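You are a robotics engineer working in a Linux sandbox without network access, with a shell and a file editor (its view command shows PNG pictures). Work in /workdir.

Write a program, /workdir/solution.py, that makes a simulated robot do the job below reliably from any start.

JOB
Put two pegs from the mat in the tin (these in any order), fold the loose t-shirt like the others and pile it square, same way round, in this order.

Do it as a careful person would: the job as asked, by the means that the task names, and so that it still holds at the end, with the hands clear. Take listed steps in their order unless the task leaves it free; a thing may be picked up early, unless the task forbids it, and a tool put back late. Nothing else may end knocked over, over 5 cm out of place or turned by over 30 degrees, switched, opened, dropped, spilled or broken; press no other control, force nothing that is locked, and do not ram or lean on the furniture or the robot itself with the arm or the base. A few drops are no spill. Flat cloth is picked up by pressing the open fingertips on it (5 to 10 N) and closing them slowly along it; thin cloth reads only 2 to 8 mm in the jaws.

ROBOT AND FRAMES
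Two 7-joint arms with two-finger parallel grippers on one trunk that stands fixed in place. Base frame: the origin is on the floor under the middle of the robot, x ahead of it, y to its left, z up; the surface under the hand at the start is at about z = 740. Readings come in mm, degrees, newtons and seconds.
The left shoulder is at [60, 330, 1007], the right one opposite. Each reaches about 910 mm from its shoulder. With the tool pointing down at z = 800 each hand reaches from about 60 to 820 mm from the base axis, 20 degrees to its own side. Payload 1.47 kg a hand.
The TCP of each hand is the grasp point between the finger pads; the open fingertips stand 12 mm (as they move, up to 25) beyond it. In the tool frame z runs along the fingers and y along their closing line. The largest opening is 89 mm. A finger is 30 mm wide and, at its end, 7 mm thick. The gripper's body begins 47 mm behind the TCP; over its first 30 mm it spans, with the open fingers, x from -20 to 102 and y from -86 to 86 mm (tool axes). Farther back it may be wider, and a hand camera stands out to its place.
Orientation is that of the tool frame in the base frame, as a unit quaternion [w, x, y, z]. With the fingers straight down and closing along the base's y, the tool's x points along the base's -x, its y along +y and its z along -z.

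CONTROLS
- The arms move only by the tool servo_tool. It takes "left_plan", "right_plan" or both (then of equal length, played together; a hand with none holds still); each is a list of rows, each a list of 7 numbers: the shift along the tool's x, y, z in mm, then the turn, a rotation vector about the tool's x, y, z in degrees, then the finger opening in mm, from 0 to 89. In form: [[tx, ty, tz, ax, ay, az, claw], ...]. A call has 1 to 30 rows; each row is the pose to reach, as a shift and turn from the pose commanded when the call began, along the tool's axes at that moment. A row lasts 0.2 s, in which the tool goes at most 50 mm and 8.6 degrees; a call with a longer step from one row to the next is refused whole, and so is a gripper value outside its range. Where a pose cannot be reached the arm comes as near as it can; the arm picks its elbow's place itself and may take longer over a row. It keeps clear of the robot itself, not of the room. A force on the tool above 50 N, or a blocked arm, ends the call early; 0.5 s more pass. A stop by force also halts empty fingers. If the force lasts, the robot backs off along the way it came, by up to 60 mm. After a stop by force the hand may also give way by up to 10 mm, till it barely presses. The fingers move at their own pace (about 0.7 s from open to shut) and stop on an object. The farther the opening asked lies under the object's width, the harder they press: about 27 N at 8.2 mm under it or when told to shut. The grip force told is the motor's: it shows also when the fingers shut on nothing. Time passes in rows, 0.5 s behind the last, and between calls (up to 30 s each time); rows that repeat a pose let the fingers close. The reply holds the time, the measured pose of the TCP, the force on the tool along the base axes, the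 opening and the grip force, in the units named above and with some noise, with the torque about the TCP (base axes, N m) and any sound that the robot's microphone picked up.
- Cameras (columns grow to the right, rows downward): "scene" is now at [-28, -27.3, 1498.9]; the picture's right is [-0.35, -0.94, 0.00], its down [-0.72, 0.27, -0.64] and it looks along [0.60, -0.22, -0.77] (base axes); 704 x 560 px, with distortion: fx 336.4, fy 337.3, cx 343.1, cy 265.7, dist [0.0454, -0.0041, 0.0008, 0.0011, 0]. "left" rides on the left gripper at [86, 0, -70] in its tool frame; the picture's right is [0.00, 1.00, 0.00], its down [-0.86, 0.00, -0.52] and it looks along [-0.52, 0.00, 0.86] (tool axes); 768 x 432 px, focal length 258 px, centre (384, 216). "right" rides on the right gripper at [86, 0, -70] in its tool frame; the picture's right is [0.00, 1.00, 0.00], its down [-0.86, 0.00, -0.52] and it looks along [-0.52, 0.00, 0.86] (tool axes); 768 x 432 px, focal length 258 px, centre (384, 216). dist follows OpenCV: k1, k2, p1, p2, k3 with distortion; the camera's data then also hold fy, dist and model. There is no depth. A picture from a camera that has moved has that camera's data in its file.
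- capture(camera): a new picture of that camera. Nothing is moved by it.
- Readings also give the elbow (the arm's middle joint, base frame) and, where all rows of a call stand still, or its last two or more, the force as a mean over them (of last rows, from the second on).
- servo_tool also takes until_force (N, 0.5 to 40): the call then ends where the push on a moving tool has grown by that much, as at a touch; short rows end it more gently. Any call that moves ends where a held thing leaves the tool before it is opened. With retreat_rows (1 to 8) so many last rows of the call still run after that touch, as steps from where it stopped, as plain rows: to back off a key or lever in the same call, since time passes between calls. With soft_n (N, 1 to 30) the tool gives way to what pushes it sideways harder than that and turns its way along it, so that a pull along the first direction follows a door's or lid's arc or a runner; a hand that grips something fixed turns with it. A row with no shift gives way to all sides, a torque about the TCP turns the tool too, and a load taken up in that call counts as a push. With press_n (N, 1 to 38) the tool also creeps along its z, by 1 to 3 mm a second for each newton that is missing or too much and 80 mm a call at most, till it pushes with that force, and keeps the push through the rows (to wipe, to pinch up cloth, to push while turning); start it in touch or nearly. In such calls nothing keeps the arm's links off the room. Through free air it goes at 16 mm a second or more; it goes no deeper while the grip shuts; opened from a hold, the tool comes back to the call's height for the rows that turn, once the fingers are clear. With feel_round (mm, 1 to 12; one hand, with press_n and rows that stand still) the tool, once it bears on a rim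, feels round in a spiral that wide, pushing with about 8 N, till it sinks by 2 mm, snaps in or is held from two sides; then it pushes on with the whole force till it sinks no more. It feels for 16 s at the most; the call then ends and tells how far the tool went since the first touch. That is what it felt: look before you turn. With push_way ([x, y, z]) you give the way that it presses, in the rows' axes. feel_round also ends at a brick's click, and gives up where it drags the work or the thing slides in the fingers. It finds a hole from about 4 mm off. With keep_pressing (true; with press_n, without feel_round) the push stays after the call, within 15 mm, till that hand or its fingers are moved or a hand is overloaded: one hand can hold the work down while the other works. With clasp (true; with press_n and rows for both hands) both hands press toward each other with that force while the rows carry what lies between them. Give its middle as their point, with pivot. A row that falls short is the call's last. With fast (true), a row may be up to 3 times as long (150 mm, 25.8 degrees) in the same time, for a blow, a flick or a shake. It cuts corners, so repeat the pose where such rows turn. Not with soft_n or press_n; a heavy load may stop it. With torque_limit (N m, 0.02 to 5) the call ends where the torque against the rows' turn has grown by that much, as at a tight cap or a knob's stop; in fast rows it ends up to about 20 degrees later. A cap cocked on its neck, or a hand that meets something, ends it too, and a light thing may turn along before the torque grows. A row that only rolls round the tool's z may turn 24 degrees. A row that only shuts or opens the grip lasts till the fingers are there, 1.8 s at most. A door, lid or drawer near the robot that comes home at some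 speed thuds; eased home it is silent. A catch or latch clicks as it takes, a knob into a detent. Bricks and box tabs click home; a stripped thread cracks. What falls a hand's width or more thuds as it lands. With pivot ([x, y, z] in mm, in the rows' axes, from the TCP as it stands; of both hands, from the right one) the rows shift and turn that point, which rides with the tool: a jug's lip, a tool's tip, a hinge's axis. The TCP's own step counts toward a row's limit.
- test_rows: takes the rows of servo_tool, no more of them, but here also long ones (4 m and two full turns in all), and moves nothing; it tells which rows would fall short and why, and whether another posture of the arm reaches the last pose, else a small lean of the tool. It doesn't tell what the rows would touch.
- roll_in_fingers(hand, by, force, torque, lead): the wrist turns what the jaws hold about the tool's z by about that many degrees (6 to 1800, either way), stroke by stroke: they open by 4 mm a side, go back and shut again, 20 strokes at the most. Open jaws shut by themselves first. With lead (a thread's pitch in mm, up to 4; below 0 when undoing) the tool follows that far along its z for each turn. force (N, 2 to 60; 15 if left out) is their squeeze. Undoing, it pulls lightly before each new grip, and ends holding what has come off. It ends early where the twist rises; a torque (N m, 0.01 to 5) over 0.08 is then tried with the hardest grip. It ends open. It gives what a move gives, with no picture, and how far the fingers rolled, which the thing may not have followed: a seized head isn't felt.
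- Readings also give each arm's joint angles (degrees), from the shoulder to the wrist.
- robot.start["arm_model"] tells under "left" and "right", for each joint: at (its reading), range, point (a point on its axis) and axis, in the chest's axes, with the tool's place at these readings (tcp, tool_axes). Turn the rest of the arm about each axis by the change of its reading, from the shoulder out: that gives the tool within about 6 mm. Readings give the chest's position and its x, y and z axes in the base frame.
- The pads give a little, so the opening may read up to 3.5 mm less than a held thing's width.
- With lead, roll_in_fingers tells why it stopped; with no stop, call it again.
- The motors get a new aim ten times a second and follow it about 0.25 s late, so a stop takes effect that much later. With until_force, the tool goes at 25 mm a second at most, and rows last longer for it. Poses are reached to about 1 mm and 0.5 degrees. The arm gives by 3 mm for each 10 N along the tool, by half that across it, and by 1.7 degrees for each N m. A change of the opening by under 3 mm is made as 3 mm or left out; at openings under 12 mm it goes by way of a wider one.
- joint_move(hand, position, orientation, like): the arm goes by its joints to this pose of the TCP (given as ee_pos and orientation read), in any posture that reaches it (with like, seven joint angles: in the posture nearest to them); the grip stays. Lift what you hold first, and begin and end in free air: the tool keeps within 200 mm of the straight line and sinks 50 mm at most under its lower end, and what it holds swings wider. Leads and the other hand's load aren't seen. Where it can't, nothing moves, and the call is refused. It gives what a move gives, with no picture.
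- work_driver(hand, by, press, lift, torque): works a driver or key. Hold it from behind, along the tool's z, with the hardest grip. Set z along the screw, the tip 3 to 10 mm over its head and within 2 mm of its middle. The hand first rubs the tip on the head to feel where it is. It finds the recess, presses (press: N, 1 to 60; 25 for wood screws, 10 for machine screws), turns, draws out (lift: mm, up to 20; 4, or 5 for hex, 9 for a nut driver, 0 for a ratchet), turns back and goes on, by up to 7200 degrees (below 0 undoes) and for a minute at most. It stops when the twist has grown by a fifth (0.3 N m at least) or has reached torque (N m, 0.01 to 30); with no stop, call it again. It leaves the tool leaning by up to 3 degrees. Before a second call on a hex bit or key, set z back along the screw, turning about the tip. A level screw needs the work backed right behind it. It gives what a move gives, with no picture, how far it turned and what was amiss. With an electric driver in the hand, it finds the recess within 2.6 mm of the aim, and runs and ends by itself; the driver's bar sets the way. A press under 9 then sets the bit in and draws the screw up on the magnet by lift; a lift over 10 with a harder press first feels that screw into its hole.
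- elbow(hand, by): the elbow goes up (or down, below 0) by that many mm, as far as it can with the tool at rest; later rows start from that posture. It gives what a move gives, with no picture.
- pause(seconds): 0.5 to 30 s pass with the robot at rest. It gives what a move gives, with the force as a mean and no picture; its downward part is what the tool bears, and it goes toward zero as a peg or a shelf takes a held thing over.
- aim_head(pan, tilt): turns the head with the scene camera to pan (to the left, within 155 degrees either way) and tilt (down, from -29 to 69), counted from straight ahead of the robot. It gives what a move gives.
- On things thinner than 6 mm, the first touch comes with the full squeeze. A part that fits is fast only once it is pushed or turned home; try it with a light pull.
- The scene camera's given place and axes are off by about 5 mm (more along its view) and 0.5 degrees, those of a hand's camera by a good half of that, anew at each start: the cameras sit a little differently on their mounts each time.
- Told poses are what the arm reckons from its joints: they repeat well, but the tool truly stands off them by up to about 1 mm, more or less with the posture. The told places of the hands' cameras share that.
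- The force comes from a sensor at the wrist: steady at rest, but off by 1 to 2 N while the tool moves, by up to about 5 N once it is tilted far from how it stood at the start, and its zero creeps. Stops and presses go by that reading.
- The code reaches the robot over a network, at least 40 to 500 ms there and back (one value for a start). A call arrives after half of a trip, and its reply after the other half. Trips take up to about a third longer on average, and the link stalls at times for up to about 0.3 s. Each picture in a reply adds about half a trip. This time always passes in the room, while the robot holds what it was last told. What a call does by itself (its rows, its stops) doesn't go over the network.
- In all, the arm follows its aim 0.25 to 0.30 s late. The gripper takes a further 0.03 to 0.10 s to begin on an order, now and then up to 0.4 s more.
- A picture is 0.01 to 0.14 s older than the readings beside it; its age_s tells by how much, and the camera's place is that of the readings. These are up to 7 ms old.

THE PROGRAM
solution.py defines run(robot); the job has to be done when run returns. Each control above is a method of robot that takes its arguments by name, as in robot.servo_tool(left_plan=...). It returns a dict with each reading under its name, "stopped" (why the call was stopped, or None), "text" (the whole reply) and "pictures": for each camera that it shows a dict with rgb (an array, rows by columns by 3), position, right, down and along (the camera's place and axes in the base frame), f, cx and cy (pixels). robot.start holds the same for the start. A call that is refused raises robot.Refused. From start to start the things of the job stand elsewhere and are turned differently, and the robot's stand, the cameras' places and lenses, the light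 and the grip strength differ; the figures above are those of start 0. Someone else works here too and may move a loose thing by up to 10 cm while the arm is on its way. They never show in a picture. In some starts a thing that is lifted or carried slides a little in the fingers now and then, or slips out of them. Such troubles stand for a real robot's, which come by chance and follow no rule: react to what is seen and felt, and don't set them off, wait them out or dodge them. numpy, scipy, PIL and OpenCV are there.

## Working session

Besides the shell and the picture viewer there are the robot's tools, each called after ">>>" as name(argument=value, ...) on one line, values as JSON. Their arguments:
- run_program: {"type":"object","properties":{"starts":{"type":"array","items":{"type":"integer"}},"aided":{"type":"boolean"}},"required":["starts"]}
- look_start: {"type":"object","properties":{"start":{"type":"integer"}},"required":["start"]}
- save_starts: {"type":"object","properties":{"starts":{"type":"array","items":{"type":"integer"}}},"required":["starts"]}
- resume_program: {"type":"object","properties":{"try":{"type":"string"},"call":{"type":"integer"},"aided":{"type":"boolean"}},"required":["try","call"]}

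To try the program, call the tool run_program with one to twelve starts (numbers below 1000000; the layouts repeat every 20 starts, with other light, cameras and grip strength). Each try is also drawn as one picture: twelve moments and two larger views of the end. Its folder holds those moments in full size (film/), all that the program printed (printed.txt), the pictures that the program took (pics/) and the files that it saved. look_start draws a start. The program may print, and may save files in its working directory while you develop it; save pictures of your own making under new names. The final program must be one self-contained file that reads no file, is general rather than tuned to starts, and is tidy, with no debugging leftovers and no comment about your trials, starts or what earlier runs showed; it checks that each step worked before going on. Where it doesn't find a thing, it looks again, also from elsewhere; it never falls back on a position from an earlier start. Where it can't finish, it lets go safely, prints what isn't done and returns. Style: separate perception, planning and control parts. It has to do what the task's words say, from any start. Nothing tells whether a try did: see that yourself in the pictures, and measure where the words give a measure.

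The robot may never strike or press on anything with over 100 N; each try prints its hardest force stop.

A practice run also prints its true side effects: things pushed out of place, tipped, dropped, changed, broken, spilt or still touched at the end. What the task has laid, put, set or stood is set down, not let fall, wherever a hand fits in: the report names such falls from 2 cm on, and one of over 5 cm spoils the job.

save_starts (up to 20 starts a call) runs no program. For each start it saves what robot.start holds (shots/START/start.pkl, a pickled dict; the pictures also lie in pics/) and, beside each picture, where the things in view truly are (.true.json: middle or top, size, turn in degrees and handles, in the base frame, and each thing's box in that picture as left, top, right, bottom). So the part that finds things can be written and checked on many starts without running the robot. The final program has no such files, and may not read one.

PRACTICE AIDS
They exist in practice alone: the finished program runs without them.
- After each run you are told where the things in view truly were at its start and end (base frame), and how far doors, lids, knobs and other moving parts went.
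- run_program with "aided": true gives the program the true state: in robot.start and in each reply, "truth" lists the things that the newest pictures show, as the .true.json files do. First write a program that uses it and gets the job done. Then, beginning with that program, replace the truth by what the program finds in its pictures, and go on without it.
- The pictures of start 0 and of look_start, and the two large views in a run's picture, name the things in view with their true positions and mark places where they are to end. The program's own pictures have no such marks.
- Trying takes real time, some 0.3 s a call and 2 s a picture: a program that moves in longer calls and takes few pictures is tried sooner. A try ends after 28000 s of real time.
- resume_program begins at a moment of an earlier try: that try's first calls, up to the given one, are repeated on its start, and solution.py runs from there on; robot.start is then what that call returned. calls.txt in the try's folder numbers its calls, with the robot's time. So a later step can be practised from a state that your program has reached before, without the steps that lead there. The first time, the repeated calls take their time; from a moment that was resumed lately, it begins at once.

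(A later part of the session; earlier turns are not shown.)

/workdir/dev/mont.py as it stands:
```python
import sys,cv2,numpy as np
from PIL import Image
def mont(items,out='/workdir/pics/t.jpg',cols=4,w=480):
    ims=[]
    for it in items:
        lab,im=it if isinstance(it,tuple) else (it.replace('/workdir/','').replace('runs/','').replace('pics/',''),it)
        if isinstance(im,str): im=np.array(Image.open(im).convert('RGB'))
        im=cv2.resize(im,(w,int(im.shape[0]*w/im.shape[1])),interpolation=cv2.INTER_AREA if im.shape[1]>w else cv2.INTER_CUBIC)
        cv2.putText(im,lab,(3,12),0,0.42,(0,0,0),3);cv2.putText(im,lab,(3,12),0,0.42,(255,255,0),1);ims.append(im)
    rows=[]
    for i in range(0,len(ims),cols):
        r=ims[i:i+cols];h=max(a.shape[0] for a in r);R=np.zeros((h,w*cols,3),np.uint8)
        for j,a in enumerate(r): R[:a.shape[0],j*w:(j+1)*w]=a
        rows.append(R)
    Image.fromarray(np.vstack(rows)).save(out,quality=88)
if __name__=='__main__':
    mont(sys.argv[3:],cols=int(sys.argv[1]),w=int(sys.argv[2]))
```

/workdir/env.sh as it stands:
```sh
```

```bash
cd /workdir; cat parts/5_job.py; cat dev/spy.py
```

```text
# ----------------------------------------------------------------------- job

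LOOK_DOWN = (31.0, 0.0)
OVERVIEW = dict(tcp=(380.0, -400.0, 1200.0), yaw=0.0, lean=LOOK_DOWN, claw=89.0)
PARKED = dict(tcp=(400.0, 90.0, 1000.0), yaw=-45.0, lean=(0.0, 0.0), claw=89.0)
HEM_LAY, FLAP_LEAN, HALF, ARCH, CARRY = "lift", 35.0, "one", 90.0, (44.0, 2.0, 0.0, 55.0)


def from_above(xy, height):
    """The goal at which a hand's camera looks straight down on a place from that height."""
    return dict(tcp=at(np.asarray(xy) - (38.0, 0.0), TABLE_Z + height - 104.0), yaw=0.0, lean=LOOK_DOWN, claw=89.0)


def abreast(x, line, z, span, rows=1):
    """The leg that brings the fingertips of both hands to either side of the line y."""
    return {**{hand: dict(tips=np.array([x, line + SIDE[hand] * span / 2, z])) for hand in HANDS}, "rows": rows}


class Job:
    def __init__(self, robot):
        self.arms = Arms(robot)
        self.tin = None
        self.pile = None

    def get_ready(self):
        self.arms.swing_to("left", PARKED["tcp"], PARKED["yaw"], PARKED["lean"])
        self.arms.swing_to("right", OVERVIEW["tcp"], OVERVIEW["yaw"], OVERVIEW["lean"])

    def look_from(self, hand, goal, **others):
        goals = {hand: goal, **others}
        low = {h: self.arms.shifted(h, (0, 0, 880 - self.arms.position(h)[2])) for h in goals if self.arms.position(h)[2] < 840}
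        self.arms.move(*([low] if low else []), goals, {"rows": 2}, fast=True)
        return self.arms.picture(hand)

    # ---- pegs

    def sort_pegs(self, picture):
        """The pegs in the tin and those outside it."""
        inside, outside = [], []
        for peg in find_pegs(picture) if self.tin else []:
            (inside if np.abs(self.tin.frame.local(peg.frame.origin)).max() < 55 else outside).append(peg)
        return inside, outside

    def put_pegs(self):
        stations = [((470, -30), 400), ((600, -150), 420), ((450, 100), 420), ((450, -200), 420)]
        station = 0
        for _ in range(14):
            try:
                picture = self.look_from("left", from_above(*stations[station % len(stations)]))
                self.tin = find_tin(picture) or self.tin
                inside, outside = self.sort_pegs(picture)
                if len(inside) >= 2:
                    return True
                if not outside:
                    station += 1
                    continue
                self.take_peg(min(outside, key=lambda peg: peg.frame.origin[0]))
                self.lay_peg([self.tin.frame.local(peg.frame.origin) for peg in inside])
            except Mishap as mishap:
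                print("Trying a peg again:", mishap)
                self.arms.move({"left": self.arms.shifted("left", (0, 0, 0), claw=40)},
                               {"left": self.arms.shifted("left", (0, 0, 60))})
        return False

    def take_peg(self, peg):
        arms = self.arms
        for _ in range(5):
            yaw = jaw_yaw("left", peg.frame.origin, peg.frame.angle + 90)
            arms.move({"left": dict(tcp=at(peg.frame.origin, TABLE_Z + 105), yaw=yaw, claw=89)}, {"rows": 2}, fast=True)
            _, outside = self.sort_pegs(arms.picture("left"))
            if not outside:
                raise Mishap("the peg is not where it was")
            aim = peg.frame
            peg = min(outside, key=lambda seen: length(seen.frame.origin - aim.origin))
            if length(peg.frame.origin - aim.origin) < 15 and abs(wrap(peg.frame.angle - aim.angle, 180)) < 15:
                break
        yaw = jaw_yaw("left", peg.frame.origin, peg.frame.angle + 90, arms.yaw("left"))
        arms.move({"left": dict(tips=at(peg.frame.origin, TABLE_Z + 60), yaw=yaw, claw=38), "rows": 3},
                  {"left": dict(tips=at(peg.frame.origin, TABLE_Z + 30)), "rows": 2})
        arms.move({"left": dict(tips=at(peg.frame.origin, TABLE_Z - 3)), "rows": 7}, until_force=4)
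        if arms.fingertips("left")[2] > TABLE_Z + 15:
            raise Mishap("a finger came down on something")
        arms.move({"left": arms.shifted("left", (0, 0, 4))}, {"left": dict(claw=0)})
        if not 11 < arms.gap("left") < 26:
            raise Mishap("the peg is not in the fingers")

    def lay_peg(self, taken):
        """Carries the peg low over the rim and sets it down beside those at the places `taken`."""
        arms = self.arms
        height = TABLE_Z + TIN_RIM + 12
        arms.move({"left": dict(tips=at(arms.position("left"), height)), "rows": 2})
        for _ in range(4):
            tin = self.tin.frame
            lengthwise = jaw_yaw("left", tin.origin, tin.angle, arms.yaw("left"))
            spots = [(0.0, 19.0), (0.0, -19.0)]
            spot = tin.world(max(spots, key=lambda s: min((length(np.subtract(s, t)) for t in taken), default=0)))
            arms.move({"left": dict(tips=at(spot, height), yaw=lengthwise), "rows": 4}, {"rows": 1})
            self.tin = find_tin(arms.picture("left")) or self.tin
            if length(self.tin.frame.origin - tin.origin) < 12:
                break
        arms.move({"left": dict(tips=at(spot, TABLE_Z + 4)), "rows": 11}, until_force=3)
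        arms.move({"left": arms.shifted("left", (0, 0, 1), claw=32), "rows": 2}, {"rows": 1},
                  {"left": arms.shifted("left", (0, 0, 75))})

    # ---- looking at the cloth

    def find_pile(self):
        """Measures the pile from two sides, which also gives its height."""
        guess = TABLE_Z + 45
        for goal in (OVERVIEW, from_above((500, -650), 520), from_above((500, -150), 520)):
            first = self.look_from("right", goal, left=PARKED)
            self.tin = self.tin or find_tin(first)
            seen = find_folded(first, guess)
            if seen is None:
                continue
            second = self.look_from("right", from_above(seen[0].frame.origin - (40, 0), 420))
            close = find_folded(second, guess)
            if close is not None:
                top = crossing([np.asarray(p["position"]) for p in (first, second)], [seen[1], close[1]])[2]
                self.pile = Pile(*close[0], float(np.clip(top, TABLE_Z + 15, TABLE_Z + 120)))
                return True
        return False

    def look_at_shirt(self, z=TABLE_Z + 4):
        for goal in (OVERVIEW, from_above((550, -650), 560), from_above((550, -150), 560)):
            view = View(self.look_from("right", goal, left=PARKED), z)
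            found = cloth_blobs(view, self.pile)
            if found:
                return view, found[0]
        raise Mishap("the shirt is not in sight")

    # ---- spreading

    def spread(self):
        """Gets the shirt to lie flat and face down with its collar toward the robot."""
        by_hem = False
        for _ in range(10):
            try:
                view, mask = self.look_at_shirt()
                hem = find_part(mask, HEM)
                square = hem.error < 3.3 and hem.frame.v[0] > 0.8
                if square and hem.frame.local(GRID[mask])[:, 1].min() < 50 and find_motif(view, mask) is None:
                    return fit_pattern(mask, BODY, [hem.frame]).frame, mask
                by_hem = square and not by_hem and pinch_posture("left", hem_grips(hem.frame)["left"]) is not None
                if by_hem:
                    self.lay_by_hem(hem_grips(hem.frame))
                    continue
                grips = sleeve_grips(view, mask) or {"right": self.first_grip(mask)}
                self.arms.pinch(grips, anchored=False)
                if "left" not in grips:
                    self.take_lowest_corner()
                self.lay_stretched()
            except Mishap as mishap:
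                print("Spreading the shirt again:", mishap)
                by_hem = False
                self.put_cloth_down()
        return None

    def first_grip(self, mask):
        return tip_grip(sharp_tips(mask)[0], 14, 30)

    def take_lowest_corner(self):
        """Lets the shirt hang from the right hand, lays its lowest corner on the table and takes that with the left."""
        arms = self.arms
        arms.move({"right": dict(tips=arms.fingertips("right") + (0, 0, 140))},
                  {"right": dict(tcp=(420, -250, 1312), yaw=jaw_yaw("right", (420, -250), 0, arms.yaw("right")))})
        arms.move({"right": dict(tcp=(440, -250, 1280)), "rows": 2},
                  {"right": dict(tcp=(470, -540, 1005)), "left": dict(tcp=(430, -160, 960), yaw=-60, lean=25 * way(-60), claw=89)})
        found = [blob & (GRID[..., 1] > -470) for blob in cloth_blobs(View(arms.picture("left"), TABLE_Z + 4), self.pile)]
        if not found or not found[0].any():
            raise Mishap("the hanging end did not come to lie on the table")
        arms.pinch({"left": tip_grip(farthest_tip(found[0], arms.position("right")[:2]), 17, 34)}, anchored=False)

    def lay_stretched(self):
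        """Lifts the shirt with both hands, draws it taut between them and lays it toward the robot."""
        arms = self.arms
        span = min(arms.span(), 420.0)
        line = lay_line(self.tin, self.pile, 260)
        arms.move({hand: dict(tips=at(arms.fingertips(hand), max(arms.fingertips(hand)[2], 920))) for hand in HANDS},
                  abreast(480, line, 1130, span))
        arms.move(abreast(480, line, 1130, 580, 16), until_force=2)
        span = arms.span() - 15
        line = lay_line(self.tin, self.pile, span / 2)
        arms.move(abreast(480, line, 1130, span), abreast(660, line, 1110, span, 6), abreast(630, line, 1000, span, 3),
                  abreast(395, line, 790, span), abreast(330, line, 758, span, 2))
        arms.let_go(HANDS)

    def lay_by_hem(self, grips):
        """Lifts the shirt by both ends of its hem and lays it away from the robot."""
        arms = self.arms
        arms.pinch(grips)
        span = arms.span() + 4
        line = lay_line(self.tin, self.pile, 225)
        far = left_reach(line + span / 2, TABLE_Z + 28, 45)
        rise = {hand: dict(tips=arms.fingertips(hand) + (-50, 0, 110)) for hand in HANDS}

        def to(x, z, rows=1):
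            return abreast(x, line, z, span, rows)

        if HEM_LAY == "peel":
            arms.move(rise, to(400, 1020), to(270, 1085), to(235, 1085), {"rows": 2})
            arms.move(to(300, 1030, 2), to(far - 150, 850, 9), to(far, TABLE_Z + 28, 7))
        elif HEM_LAY == "edge":
            arms.move(rise, to(400, 1150), to(300, 1235), to(235, 1235), {"rows": 2})
            arms.move(to(235, 1090), to(300, 1030, 2), to(far - 150, 850, 9), to(far, TABLE_Z + 28, 7))
        else:
            arms.move(rise, to(400, 1150), to(300, 1235), {"rows": 3})
            arms.move(to(320, 1190, 2), to(far - 90, 830, 14), to(far, TABLE_Z + 28, 5))
        arms.let_go(HANDS)

    def put_cloth_down(self):
        """Lowers whatever cloth is still held onto the free middle of the table and opens the hands."""
        arms = self.arms
        keeper = next((hand for hand in reversed(HANDS) if arms.holds(hand)), None)
        for hand in HANDS:
            if hand != keeper:
                arms.move({hand: dict(claw=40)}, {hand: dict(tcp=at(arms.position(hand), max(arms.position(hand)[2], 860)))})
                arms.move({hand: PARKED if hand == "left" else from_above((500, -620), 460)}, fast=True)
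        if keeper:
            arms.move({keeper: dict(tips=at(arms.fingertips(keeper), 1000))}, {keeper: dict(tips=np.array([450, -340, 1260]))},
                      {keeper: dict(tips=np.array([490, -330, TABLE_Z + 80]))})
            arms.let_go([keeper])

    # ---- folding

    def fold_in(self, grip, reach):
        """Turns a flap over the fold line that lies `reach` inside the inner finger."""
        arms = self.arms
        arms.pinch({"right": grip})
        start = grip.spot + grip.inward * grip.opening / 2

        def over(share, z, lean):
            place = at(start + grip.inward * 2 * reach * share, TABLE_Z + z)
            return {"right": dict(tips=place, lean=reach_lean("right", place + (0, 0, 25)) - grip.inward * lean), "rows": 2}

        arms.move(over(0.15, 10 + 0.45 * reach, 0), over(0.5, 12 + 0.7 * reach, 0.3 * FLAP_LEAN),
                  over(0.85, 18 + 0.3 * reach, 0.7 * FLAP_LEAN), over(1.0, 20, FLAP_LEAN))
        arms.let_go(["right"], 22)

    def fold_sides(self, frame, mask):
        for _ in range(7):
            flap = next_flap(mask, frame)
            if flap is None:
                break
            self.fold_in(*flap)
            _, mask = self.look_at_shirt()
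            frame = fit_pattern(mask, BODY, [frame], 1.5).frame
        return frame, mask

    def fold_in_half(self, frame, mask):
        """Brings the hem over to the shoulders, so that the pack lies face down with its fold away."""
        arms = self.arms
        u, v = frame.local(GRID[mask]).T
        hem = np.percentile(v[np.abs(u) < 40], 99.5)
        grips = {hand: Grip(frame.world((SIDE[hand] * 80, hem - 22)), unit(-SIDE[hand] * frame.u - frame.v), 28.0) for hand in HANDS}
        if HALF == "one" or pinch_posture("left", grips["left"]) is None:
            grips = {"right": edge_grip(mask, frame.world((0, hem)), -frame.v, 30.0)}
        arms.pinch(grips, prefer={"right": -90.0} if len(grips) == 1 else None)
        held = {hand: frame.local(arms.fingertips(hand)[:2]) for hand in grips}
        start = np.mean([place[1] for place in held.values()])
        end = 25 + hem - start

        def to(v, z, rows):
            return {**{hand: dict(tips=at(frame.world((held[hand][0], v)), TABLE_Z + z)) for hand in grips}, "rows": rows}

        arms.move(to(start - ARCH * 0.8, ARCH, 4), to((start + end) / 2, ARCH + 10, 4), to(end + ARCH * 0.7, ARCH, 4), to(end, 26, 3))
        arms.let_go(list(grips), 24)
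        return frame

    def carry(self, frame):
        """Takes the pack by its fold and lays it on the pile, which turns it face up."""
        arms = self.arms
        opening, margin, hang_lean, end_lean = CARRY
        _, mask = self.look_at_shirt(TABLE_Z + 12)
        pack = bounding_box(GRID[mask], frame.angle)
        grip = edge_grip(mask, pack.frame.world((0, pack.depth / 2)), -pack.frame.v, opening, margin)
        arms.pinch({"right": grip}, surface=TABLE_Z + 12, prefer={"right": -90.0})
        held = pack.frame.local(arms.fingertips("right")[:2])
        rest = held[1] + pack.depth / 2
        top, pile = self.pile.top, self.pile.frame
        yaw = arms.yaw("right") + wrap(pile.angle - pack.frame.angle)

        def over(place, v, z, rows, lean, **goal):
            tips = at(place.world((held[0], v)), z)
            return {"right": dict(tips=tips, lean=forward_lean(tips, place.v, lean), **goal), "rows": rows}

        far = self.pile.depth / 2
        arms.move(over(pack.frame, held[1] - 0.3 * rest, TABLE_Z + 0.6 * rest, 5, 0))
        arms.move(over(pack.frame, held[1] - 0.6 * rest, top + rest + 45, 5, 0))
        arms.move(over(pile, far + 15, top + rest + 35, 14, hang_lean, yaw=yaw), {"rows": 2})
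        arms.move(over(pile, far - 15, top + rest - 20, 2, hang_lean), over(pile, far - 0.6 * rest, top + 0.45 * rest, 5, end_lean))
        arms.move(over(pile, far - rest, top + 16, 5, end_lean))
        arms.let_go(["right"], 40)
        self.look_from("right", from_above(pile.origin - (40, 0), 420))

    def run(self):
        self.get_ready()
        if not self.put_pegs():
            print("Not done: the pegs are not both in the tin.")
        self.find_pile()
        flat = self.spread()
        if flat:
            self.carry(self.fold_in_half(*self.fold_sides(*flat)))


def run(robot):
    Job(robot).run()
"""dev wrapper: logs calls, saves pictures with truth"""
import os,sys,time,json,traceback,builtins
import numpy as np
from PIL import Image
class Spy:
    def __init__(s,robot,core,scene=True,limit=4000):
        s.r=robot;s.start=robot.start;s.Refused=robot.Refused;s.core=core;s.t0=time.time();s.f=open('log.txt','a',buffering=1)
        s.n=0;s.calls=0;s.last=robot.start;s.truth=None;s.things={};s.scene=scene;s.limit=limit;s.see(robot.start)
        d=os.getcwd();s.id=int(d.split('start')[-1].split('_')[0]) if 'start' in d else 0
        core.print=lambda *a:s.log('PRINT',*a)
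    def see(s,r):
        for t in r.get('truth') or []:
            if t['name']=='green t-shirt': s.truth=t
        s.all=r.get('truth')
    def log(s,*a): print(f'[{time.time()-s.t0:.0f}|{s.last["time"]}|c{s.calls}]',*a,file=s.f)
    def where(s):
        st=[f for f in traceback.extract_stack() if f.filename.endswith('core.py')]
        names=[f.name for f in st if f.name not in('move','picture','run','look_from')]
        return '.'.join(names[-2:])
    def brief(s,r,hands):
        o=[]
        for h in hands:
            o.append(f"{h[0]} {np.round(r[h+'_ee_pos']).astype(int).tolist()} gap {r[h+'_finger_gap']} F {r[h+'_ft_force']} q {[round(q) for q in r[h+'_joint angles']]};".replace(', ',','))
        return o+[(r['stopped'] or '')[:90]]+[l[:170] for l in r['text'].split('\n') if 'reach' in l or 'sound' in l or 'heard' in l]
    def servo_tool(s,**k):
        if time.time()-s.t0>s.limit: raise TimeoutError
        r=s.last=s.r.servo_tool(**k);s.calls+=1;s.see(r);hs=[h for h in('left','right') if h+'_plan' in k]
        s.log(s.where(),len(k[hs[0]+'_plan']),*[a for a in k if 'plan' not in a and a!='push_way'],*s.brief(r,hs))
        if s.scene and 'peg' not in s.where() and 'press_n' not in k and any(k[h+'_plan'][-1][6]==0 for h in hs): s.capture(camera='scene')
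        return r
    def joint_move(s,**k):
        r=s.last=s.r.joint_move(**k);s.calls+=1;s.log('joint',*s.brief(r,[k['hand']]));return r
    def capture(s,camera):
        r=s.r.capture(camera=camera);s.calls+=1;s.see(r);s.n+=1;p=r['pictures'][camera];tag=s.where().split('.')
        tag=tag[-1] if tag[-1] not in('look_at_shirt','let_go','pinch') else tag[0]
        name=f'{camera[0]}{s.n:03d}_{tag}'
        Image.fromarray(p['rgb']).save(name+'.png',compress_level=1)
        json.dump({**{k:(v.tolist() if hasattr(v,'tolist') else v) for k,v in p.items() if k!='rgb'},'truth':s.truth,'all':s.all,'call':s.calls},open(name+'.json','w'))
        t=s.truth
        if camera!='scene': s.log('  pic',name,*([np.array(t['own_corners']+[t['neck']]).astype(int).tolist(),t['lies_open'],t['top_z']] if t else []))
        return r
    def __getattr__(s,n): return getattr(s.r,n)
    def watch(s,*names):
        def show(v):
            if isinstance(v,s.core.Frame): return f'F({v.origin[0]:.0f},{v.origin[1]:.0f},{v.angle:.1f})'
            if isinstance(v,np.ndarray): return 'mask' if v.size>9 else str(v.round(1).tolist())
            if isinstance(v,dict): return '{'+','.join(f'{a}:{show(b)}' for a,b in v.items())+'}'
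            if isinstance(v,(tuple,list)): return '('+','.join(show(a) for a in v)+')'
            return f'{v:.1f}' if isinstance(v,(float,np.floating)) else str(v)
        s.show=show
        for n in names:
            def wrap(f,n=n):
                def g(*a,**k):
                    v=f(*a,**k);s.log('  =',n,show(v));return v
                return g
            if hasattr(s.core,n): setattr(s.core,n,wrap(getattr(s.core,n)))
def main(robot,fn,**k):
    sys.path.insert(0,'/workdir/dev')
    import core
    spy=Spy(robot,core,**k)
    spy.watch('find_tin','find_pegs','find_folded','find_part','sleeve_grips','left_reach','is_face_up','next_flap','shoulder_grips','tow_for_reach','lay_line','find_motif','crossing','measure_pack','strip_of')
    try: fn(spy,core)
    except BaseException: spy.log(traceback.format_exc());print(traceback.format_exc()[-200:])
    spy.log('END')
```

```bash
cd /workdir; . ./env.sh; cat dev/strip.py tmp/z.py; ls runs/008_start8/ | tr '\n' ' '; echo; nproc; free -g; which gcc g++ cc clang; python3 -c "import mujoco" ; pip list 2>/dev/null | head -40
```

```text
"""python3 dev/strip.py run starts(comma) pattern cols w : top views of right-hand pictures"""
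import sys,glob,re
from core import *
from geo import load
from mont import mont
def crop(p,z=744,box=None):
    if box is None:
        box=(80,390,170,490)
        if p['position'][1]<-600: c=to_cells(p['position'][:2]).astype(int);box=(max(c[1]-150,0),c[1]+110,c[0]-130,c[0]+130);z=800
    t=View(p,z).rgb
    if p.get('truth'):
        for c,l in zip(p['truth']['own_corners']+[p['truth']['neck']],['h','H','s','S','N']):
            u,v=to_cells(c[:2]).astype(int);cv2.circle(t,(int(u),int(v)),2,(255,0,255),-1);cv2.putText(t,l,(int(u)+3,int(v)-3),0,0.45,(255,255,255),1)
    return t[box[0]:box[1],box[2]:box[3]]
if __name__=='__main__':
    run,starts,pat,cols,w=sys.argv[1:6];cols=int(cols);it=[];pad=len(sys.argv)>6
    for s in starts.split(','):
        fs=sorted((f for f in glob.glob(f'/workdir/runs/{run}_start{s}/[lrs][0-9]*.png') if re.search(pat,f.split('/')[-1])),key=lambda f:f.split('/')[-1][1:])
        row=[]
        for f in fs[:cols] if pad else fs:
            p=load(f);row.append((s+' '+f.split('/')[-1][:-4],crop(p) if 'dist' not in p else p['rgb'][40:385,130:620]))
        if pad: row+=[('',np.zeros((10,390,3),np.uint8))]*(cols-len(row))
        it+=row
    mont(it,cols=cols,w=int(w))
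import sys,glob
from core import *
from geo import load
from mont import mont
from strip import crop
it=[]
for a in sys.argv[3:]:
    run,s,n=a.split(':')
    f=glob.glob(f'/workdir/runs/{run}_start{s}/[lrs]{int(n):03d}_*.png')[0];p=load(f)
    it.append((a,crop(p) if 'dist' not in p else p['rgb'][20:420,130:620]))
mont(it,cols=int(sys.argv[1]),w=int(sys.argv[2]))
calls.txt film film.png l001_put_pegs.json l001_put_pegs.png l002_take_peg.json l002_take_peg.png l003_lay_peg.json l003_lay_peg.png l004_put_pegs.json l004_put_pegs.png l005_take_peg.json l005_take_peg.png l006_lay_peg.json l006_lay_peg.png l007_put_pegs.json l007_put_pegs.png l013_take_lowest_corner.json l013_take_lowest_corner.png log.txt pics printed.txt r008_find_pile.json r008_find_pile.png r009_find_pile.json r009_find_pile.png r010_spread.json r010_spread.png r017_spread.json r017_spread.png r020_spread.json r020_spread.png r022_fold_sides.json r022_fold_sides.png r024_fold_sides.json r024_fold_sides.png r026_fold_sides.json r026_fold_sides.png r028_carry.json r028_carry.png r034_carry.json r034_carry.png s011_take_lowest_corner.json s011_take_lowest_corner.png s012_take_lowest_corner.json s012_take_lowest_corner.png s014_lay_stretched.json s014_lay_stretched.png s015_lay_stretched.json s015_lay_stretched.png s016_lay_stretched.json s016_lay_stretched.png s018_lay_by_hem.json s018_lay_by_hem.png s019_lay_by_hem.json s019_lay_by_hem.png s021_fold_in.json s021_fold_in.png s023_fold_in.json s023_fold_in.png s025_fold_in.json s025_fold_in.png s027_fold_in_half.json s027_fold_in_half.png s029_carry.json s029_carry.png s030_carry.json s030_carry.png s031_carry.json s031_carry.png s032_carry.json s032_carry.png s033_carry.json s033_carry.png solution.py 
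2
               total        used        free      shared  buff/cache   available
Mem:               3           0           3           0           0           3
Swap:              0           0           0which: no gcc in (/usr/local/sbin:/usr/local/bin:/usr/sbin:/usr/bin:/sbin:/bin)
which: no g++ in (/usr/local/sbin:/usr/local/bin:/usr/sbin:/usr/bin:/sbin:/bin)
which: no cc in (/usr/local/sbin:/usr/local/bin:/usr/sbin:/usr/bin:/sbin:/bin)
which: no clang in (/usr/local/sbin:/usr/local/bin:/usr/sbin:/usr/bin:/sbin:/bin)
```

```bash
cd /workdir; . ./env.sh; python3 dev/strip.py 008 8,11,14 'r.*(fold_sides|carry)' 4 480 30; grep -n "pic r0" runs/008_start8/log.txt runs/008_start11/log.txt runs/008_start14/log.txt | cut -c1-220
```

```text
runs/008_start8/log.txt:41:[75|48.1|c30]   pic r008_find_pile [[587, -389, 742], [511, -408, 741], [490, -287, 741], [567, -458, 743], [415, -332, 741]] 0.17 867.0
runs/008_start8/log.txt:45:[79|50.3|c32]   pic r009_find_pile [[587, -389, 742], [511, -408, 741], [490, -287, 741], [567, -458, 743], [415, -332, 741]] 0.17 867.0
runs/008_start8/log.txt:50:[83|52.4|c34]   pic r010_spread [[587, -389, 742], [511, -408, 741], [490, -287, 741], [567, -458, 743], [415, -332, 741]] 0.17 867.0
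runs/008_start8/log.txt:71:[527|89.1|c54]   pic r017_spread [[651, -218, 746], [626, -536, 745], [355, -535, 761], [320, -86, 752], [440, -342, 746]] 0.68 769.0
runs/008_start8/log.txt:83:[736|113.0|c65]   pic r020_spread [[768, -168, 744], [766, -491, 745], [362, -541, 747], [400, -69, 746], [296, -321, 742]] 0.95 767.0
runs/008_start8/log.txt:93:[825|125.8|c73]   pic r022_fold_sides [[768, -235, 755], [766, -491, 745], [362, -541, 747], [403, -369, 751], [296, -321, 742]] 0.75 767.0
runs/008_start8/log.txt:101:[919|139.1|c81]   pic r024_fold_sides [[768, -237, 755], [730, -492, 742], [365, -331, 768], [403, -360, 749], [296, -321, 742]] 0.58 772.0
runs/008_start8/log.txt:109:[1013|154.8|c89]   pic r026_fold_sides [[769, -239, 754], [728, -392, 756], [366, -331, 768], [403, -360, 749], [296, -321, 742]] 0.56 774.0
runs/008_start8/log.txt:117:[1119|168.7|c97]   pic r028_carry [[485, -341, 750], [512, -338, 755], [349, -327, 761], [387, -360, 748], [281, -321, 742]] 0.36 793.0
runs/008_start8/log.txt:128:[1565|192.5|c113]   pic r034_carry [[455, -766, 795], [414, -775, 796], [662, -875, 760], [520, -681, 765], [635, -702, 742]] 0.34 841.0
runs/008_start11/log.txt:41:[85|54.0|c30]   pic r008_find_pile [[444, -360, 742], [519, -342, 741], [541, -463, 741], [463, -292, 743], [615, -418, 741]] 0.17 867.0
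runs/008_start11/log.txt:45:[90|56.4|c32]   pic r009_find_pile [[444, -360, 742], [519, -342, 741], [541, -463, 741], [463, -292, 743], [615, -418, 741]] 0.17 867.0
runs/008_start11/log.txt:50:[94|58.8|c34]   pic r010_spread [[444, -360, 742], [519, -342, 741], [541, -463, 741], [463, -292, 743], [615, -418, 741]] 0.17 867.0
runs/008_start11/log.txt:71:[719|103.1|c54]   pic r017_spread [[668, -204, 742], [624, -536, 742], [356, -602, 748], [337, -98, 747], [467, -347, 746]] 0.67 767.0
runs/008_start11/log.txt:83:[909|128.9|c65]   pic r020_spread [[727, -187, 741], [738, -503, 742], [393, -616, 752], [353, -123, 759], [281, -371, 742]] 0.96 766.0
runs/008_start11/log.txt:93:[996|142.0|c73]   pic r022_fold_sides [[730, -267, 772], [738, -503, 742], [393, -616, 752], [381, -397, 766], [281, -371, 742]] 0.76 773.0
runs/008_start11/log.txt:101:[1107|154.8|c81]   pic r024_fold_sides [[729, -268, 771], [730, -461, 766], [389, -328, 755], [382, -373, 759], [281, -372, 742]] 0.56 773.0
runs/008_start11/log.txt:109:[1341|169.2|c89]   pic r026_carry [[433, -360, 763], [477, -356, 750], [378, -326, 752], [371, -374, 757], [273, -371, 737]] 0.32 800.0
runs/008_start11/log.txt:120:[1836|195.1|c105]   pic r032_carry [[484, -747, 803], [406, -827, 791], [593, -643, 799], [566, -643, 795], [557, -624, 743]] 0.26 864.0
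runs/008_start14/log.txt:44:[91|54.1|c32]   pic r009_find_pile [[587, -389, 742], [511, -408, 741], [490, -287, 741], [567, -458, 743], [415, -332, 741]] 0.17 867.0
runs/008_start14/log.txt:48:[96|56.6|c34]   pic r010_find_pile [[587, -389, 742], [511, -408, 741], [490, -287, 741], [567, -458, 743], [415, -332, 741]] 0.17 867.0
runs/008_start14/log.txt:53:[100|59.0|c36]   pic r011_spread [[587, -389, 742], [511, -408, 741], [490, -287, 741], [567, -458, 743], [415, -332, 741]] 0.17 867.0
runs/008_start14/log.txt:74:[652|103.9|c56]   pic r018_spread [[622, -172, 742], [624, -501, 744], [366, -530, 761], [345, -87, 752], [467, -333, 746]] 0.65 771.0
runs/008_start14/log.txt:86:[843|130.0|c67]   pic r021_spread [[774, -164, 742], [768, -490, 742], [368, -522, 751], [366, -164, 746], [302, -326, 742]] 0.92 763.0
runs/008_start14/log.txt:96:[939|143.4|c75]   pic r023_fold_sides [[775, -223, 758], [768, -490, 742], [368, -522, 751], [367, -252, 753], [301, -329, 742]] 0.77 766.0
runs/008_start14/log.txt:104:[1027|155.8|c83]   pic r025_fold_sides [[774, -225, 758], [730, -493, 742], [370, -337, 752], [368, -251, 753], [301, -327, 742]] 0.59 770.0
runs/008_start14/log.txt:112:[1139|170.4|c91]   pic r027_fold_sides [[775, -226, 758], [730, -418, 756], [371, -338, 753], [368, -251, 753], [301, -327, 742]] 0.56 772.0
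runs/008_start14/log.txt:120:[1388|185.4|c99]   pic r029_carry [[421, -283, 778], [482, -345, 777], [367, -343, 749], [365, -250, 752], [299, -328, 742]] 0.29 797.0
runs/008_start14/log.txt:131:[1826|210.8|c115]   pic r035_carry [[550, -781, 794], [545, -803, 800], [587, -848, 797], [620, -722, 791], [605, -795, 795]] 0.26 844.0
```

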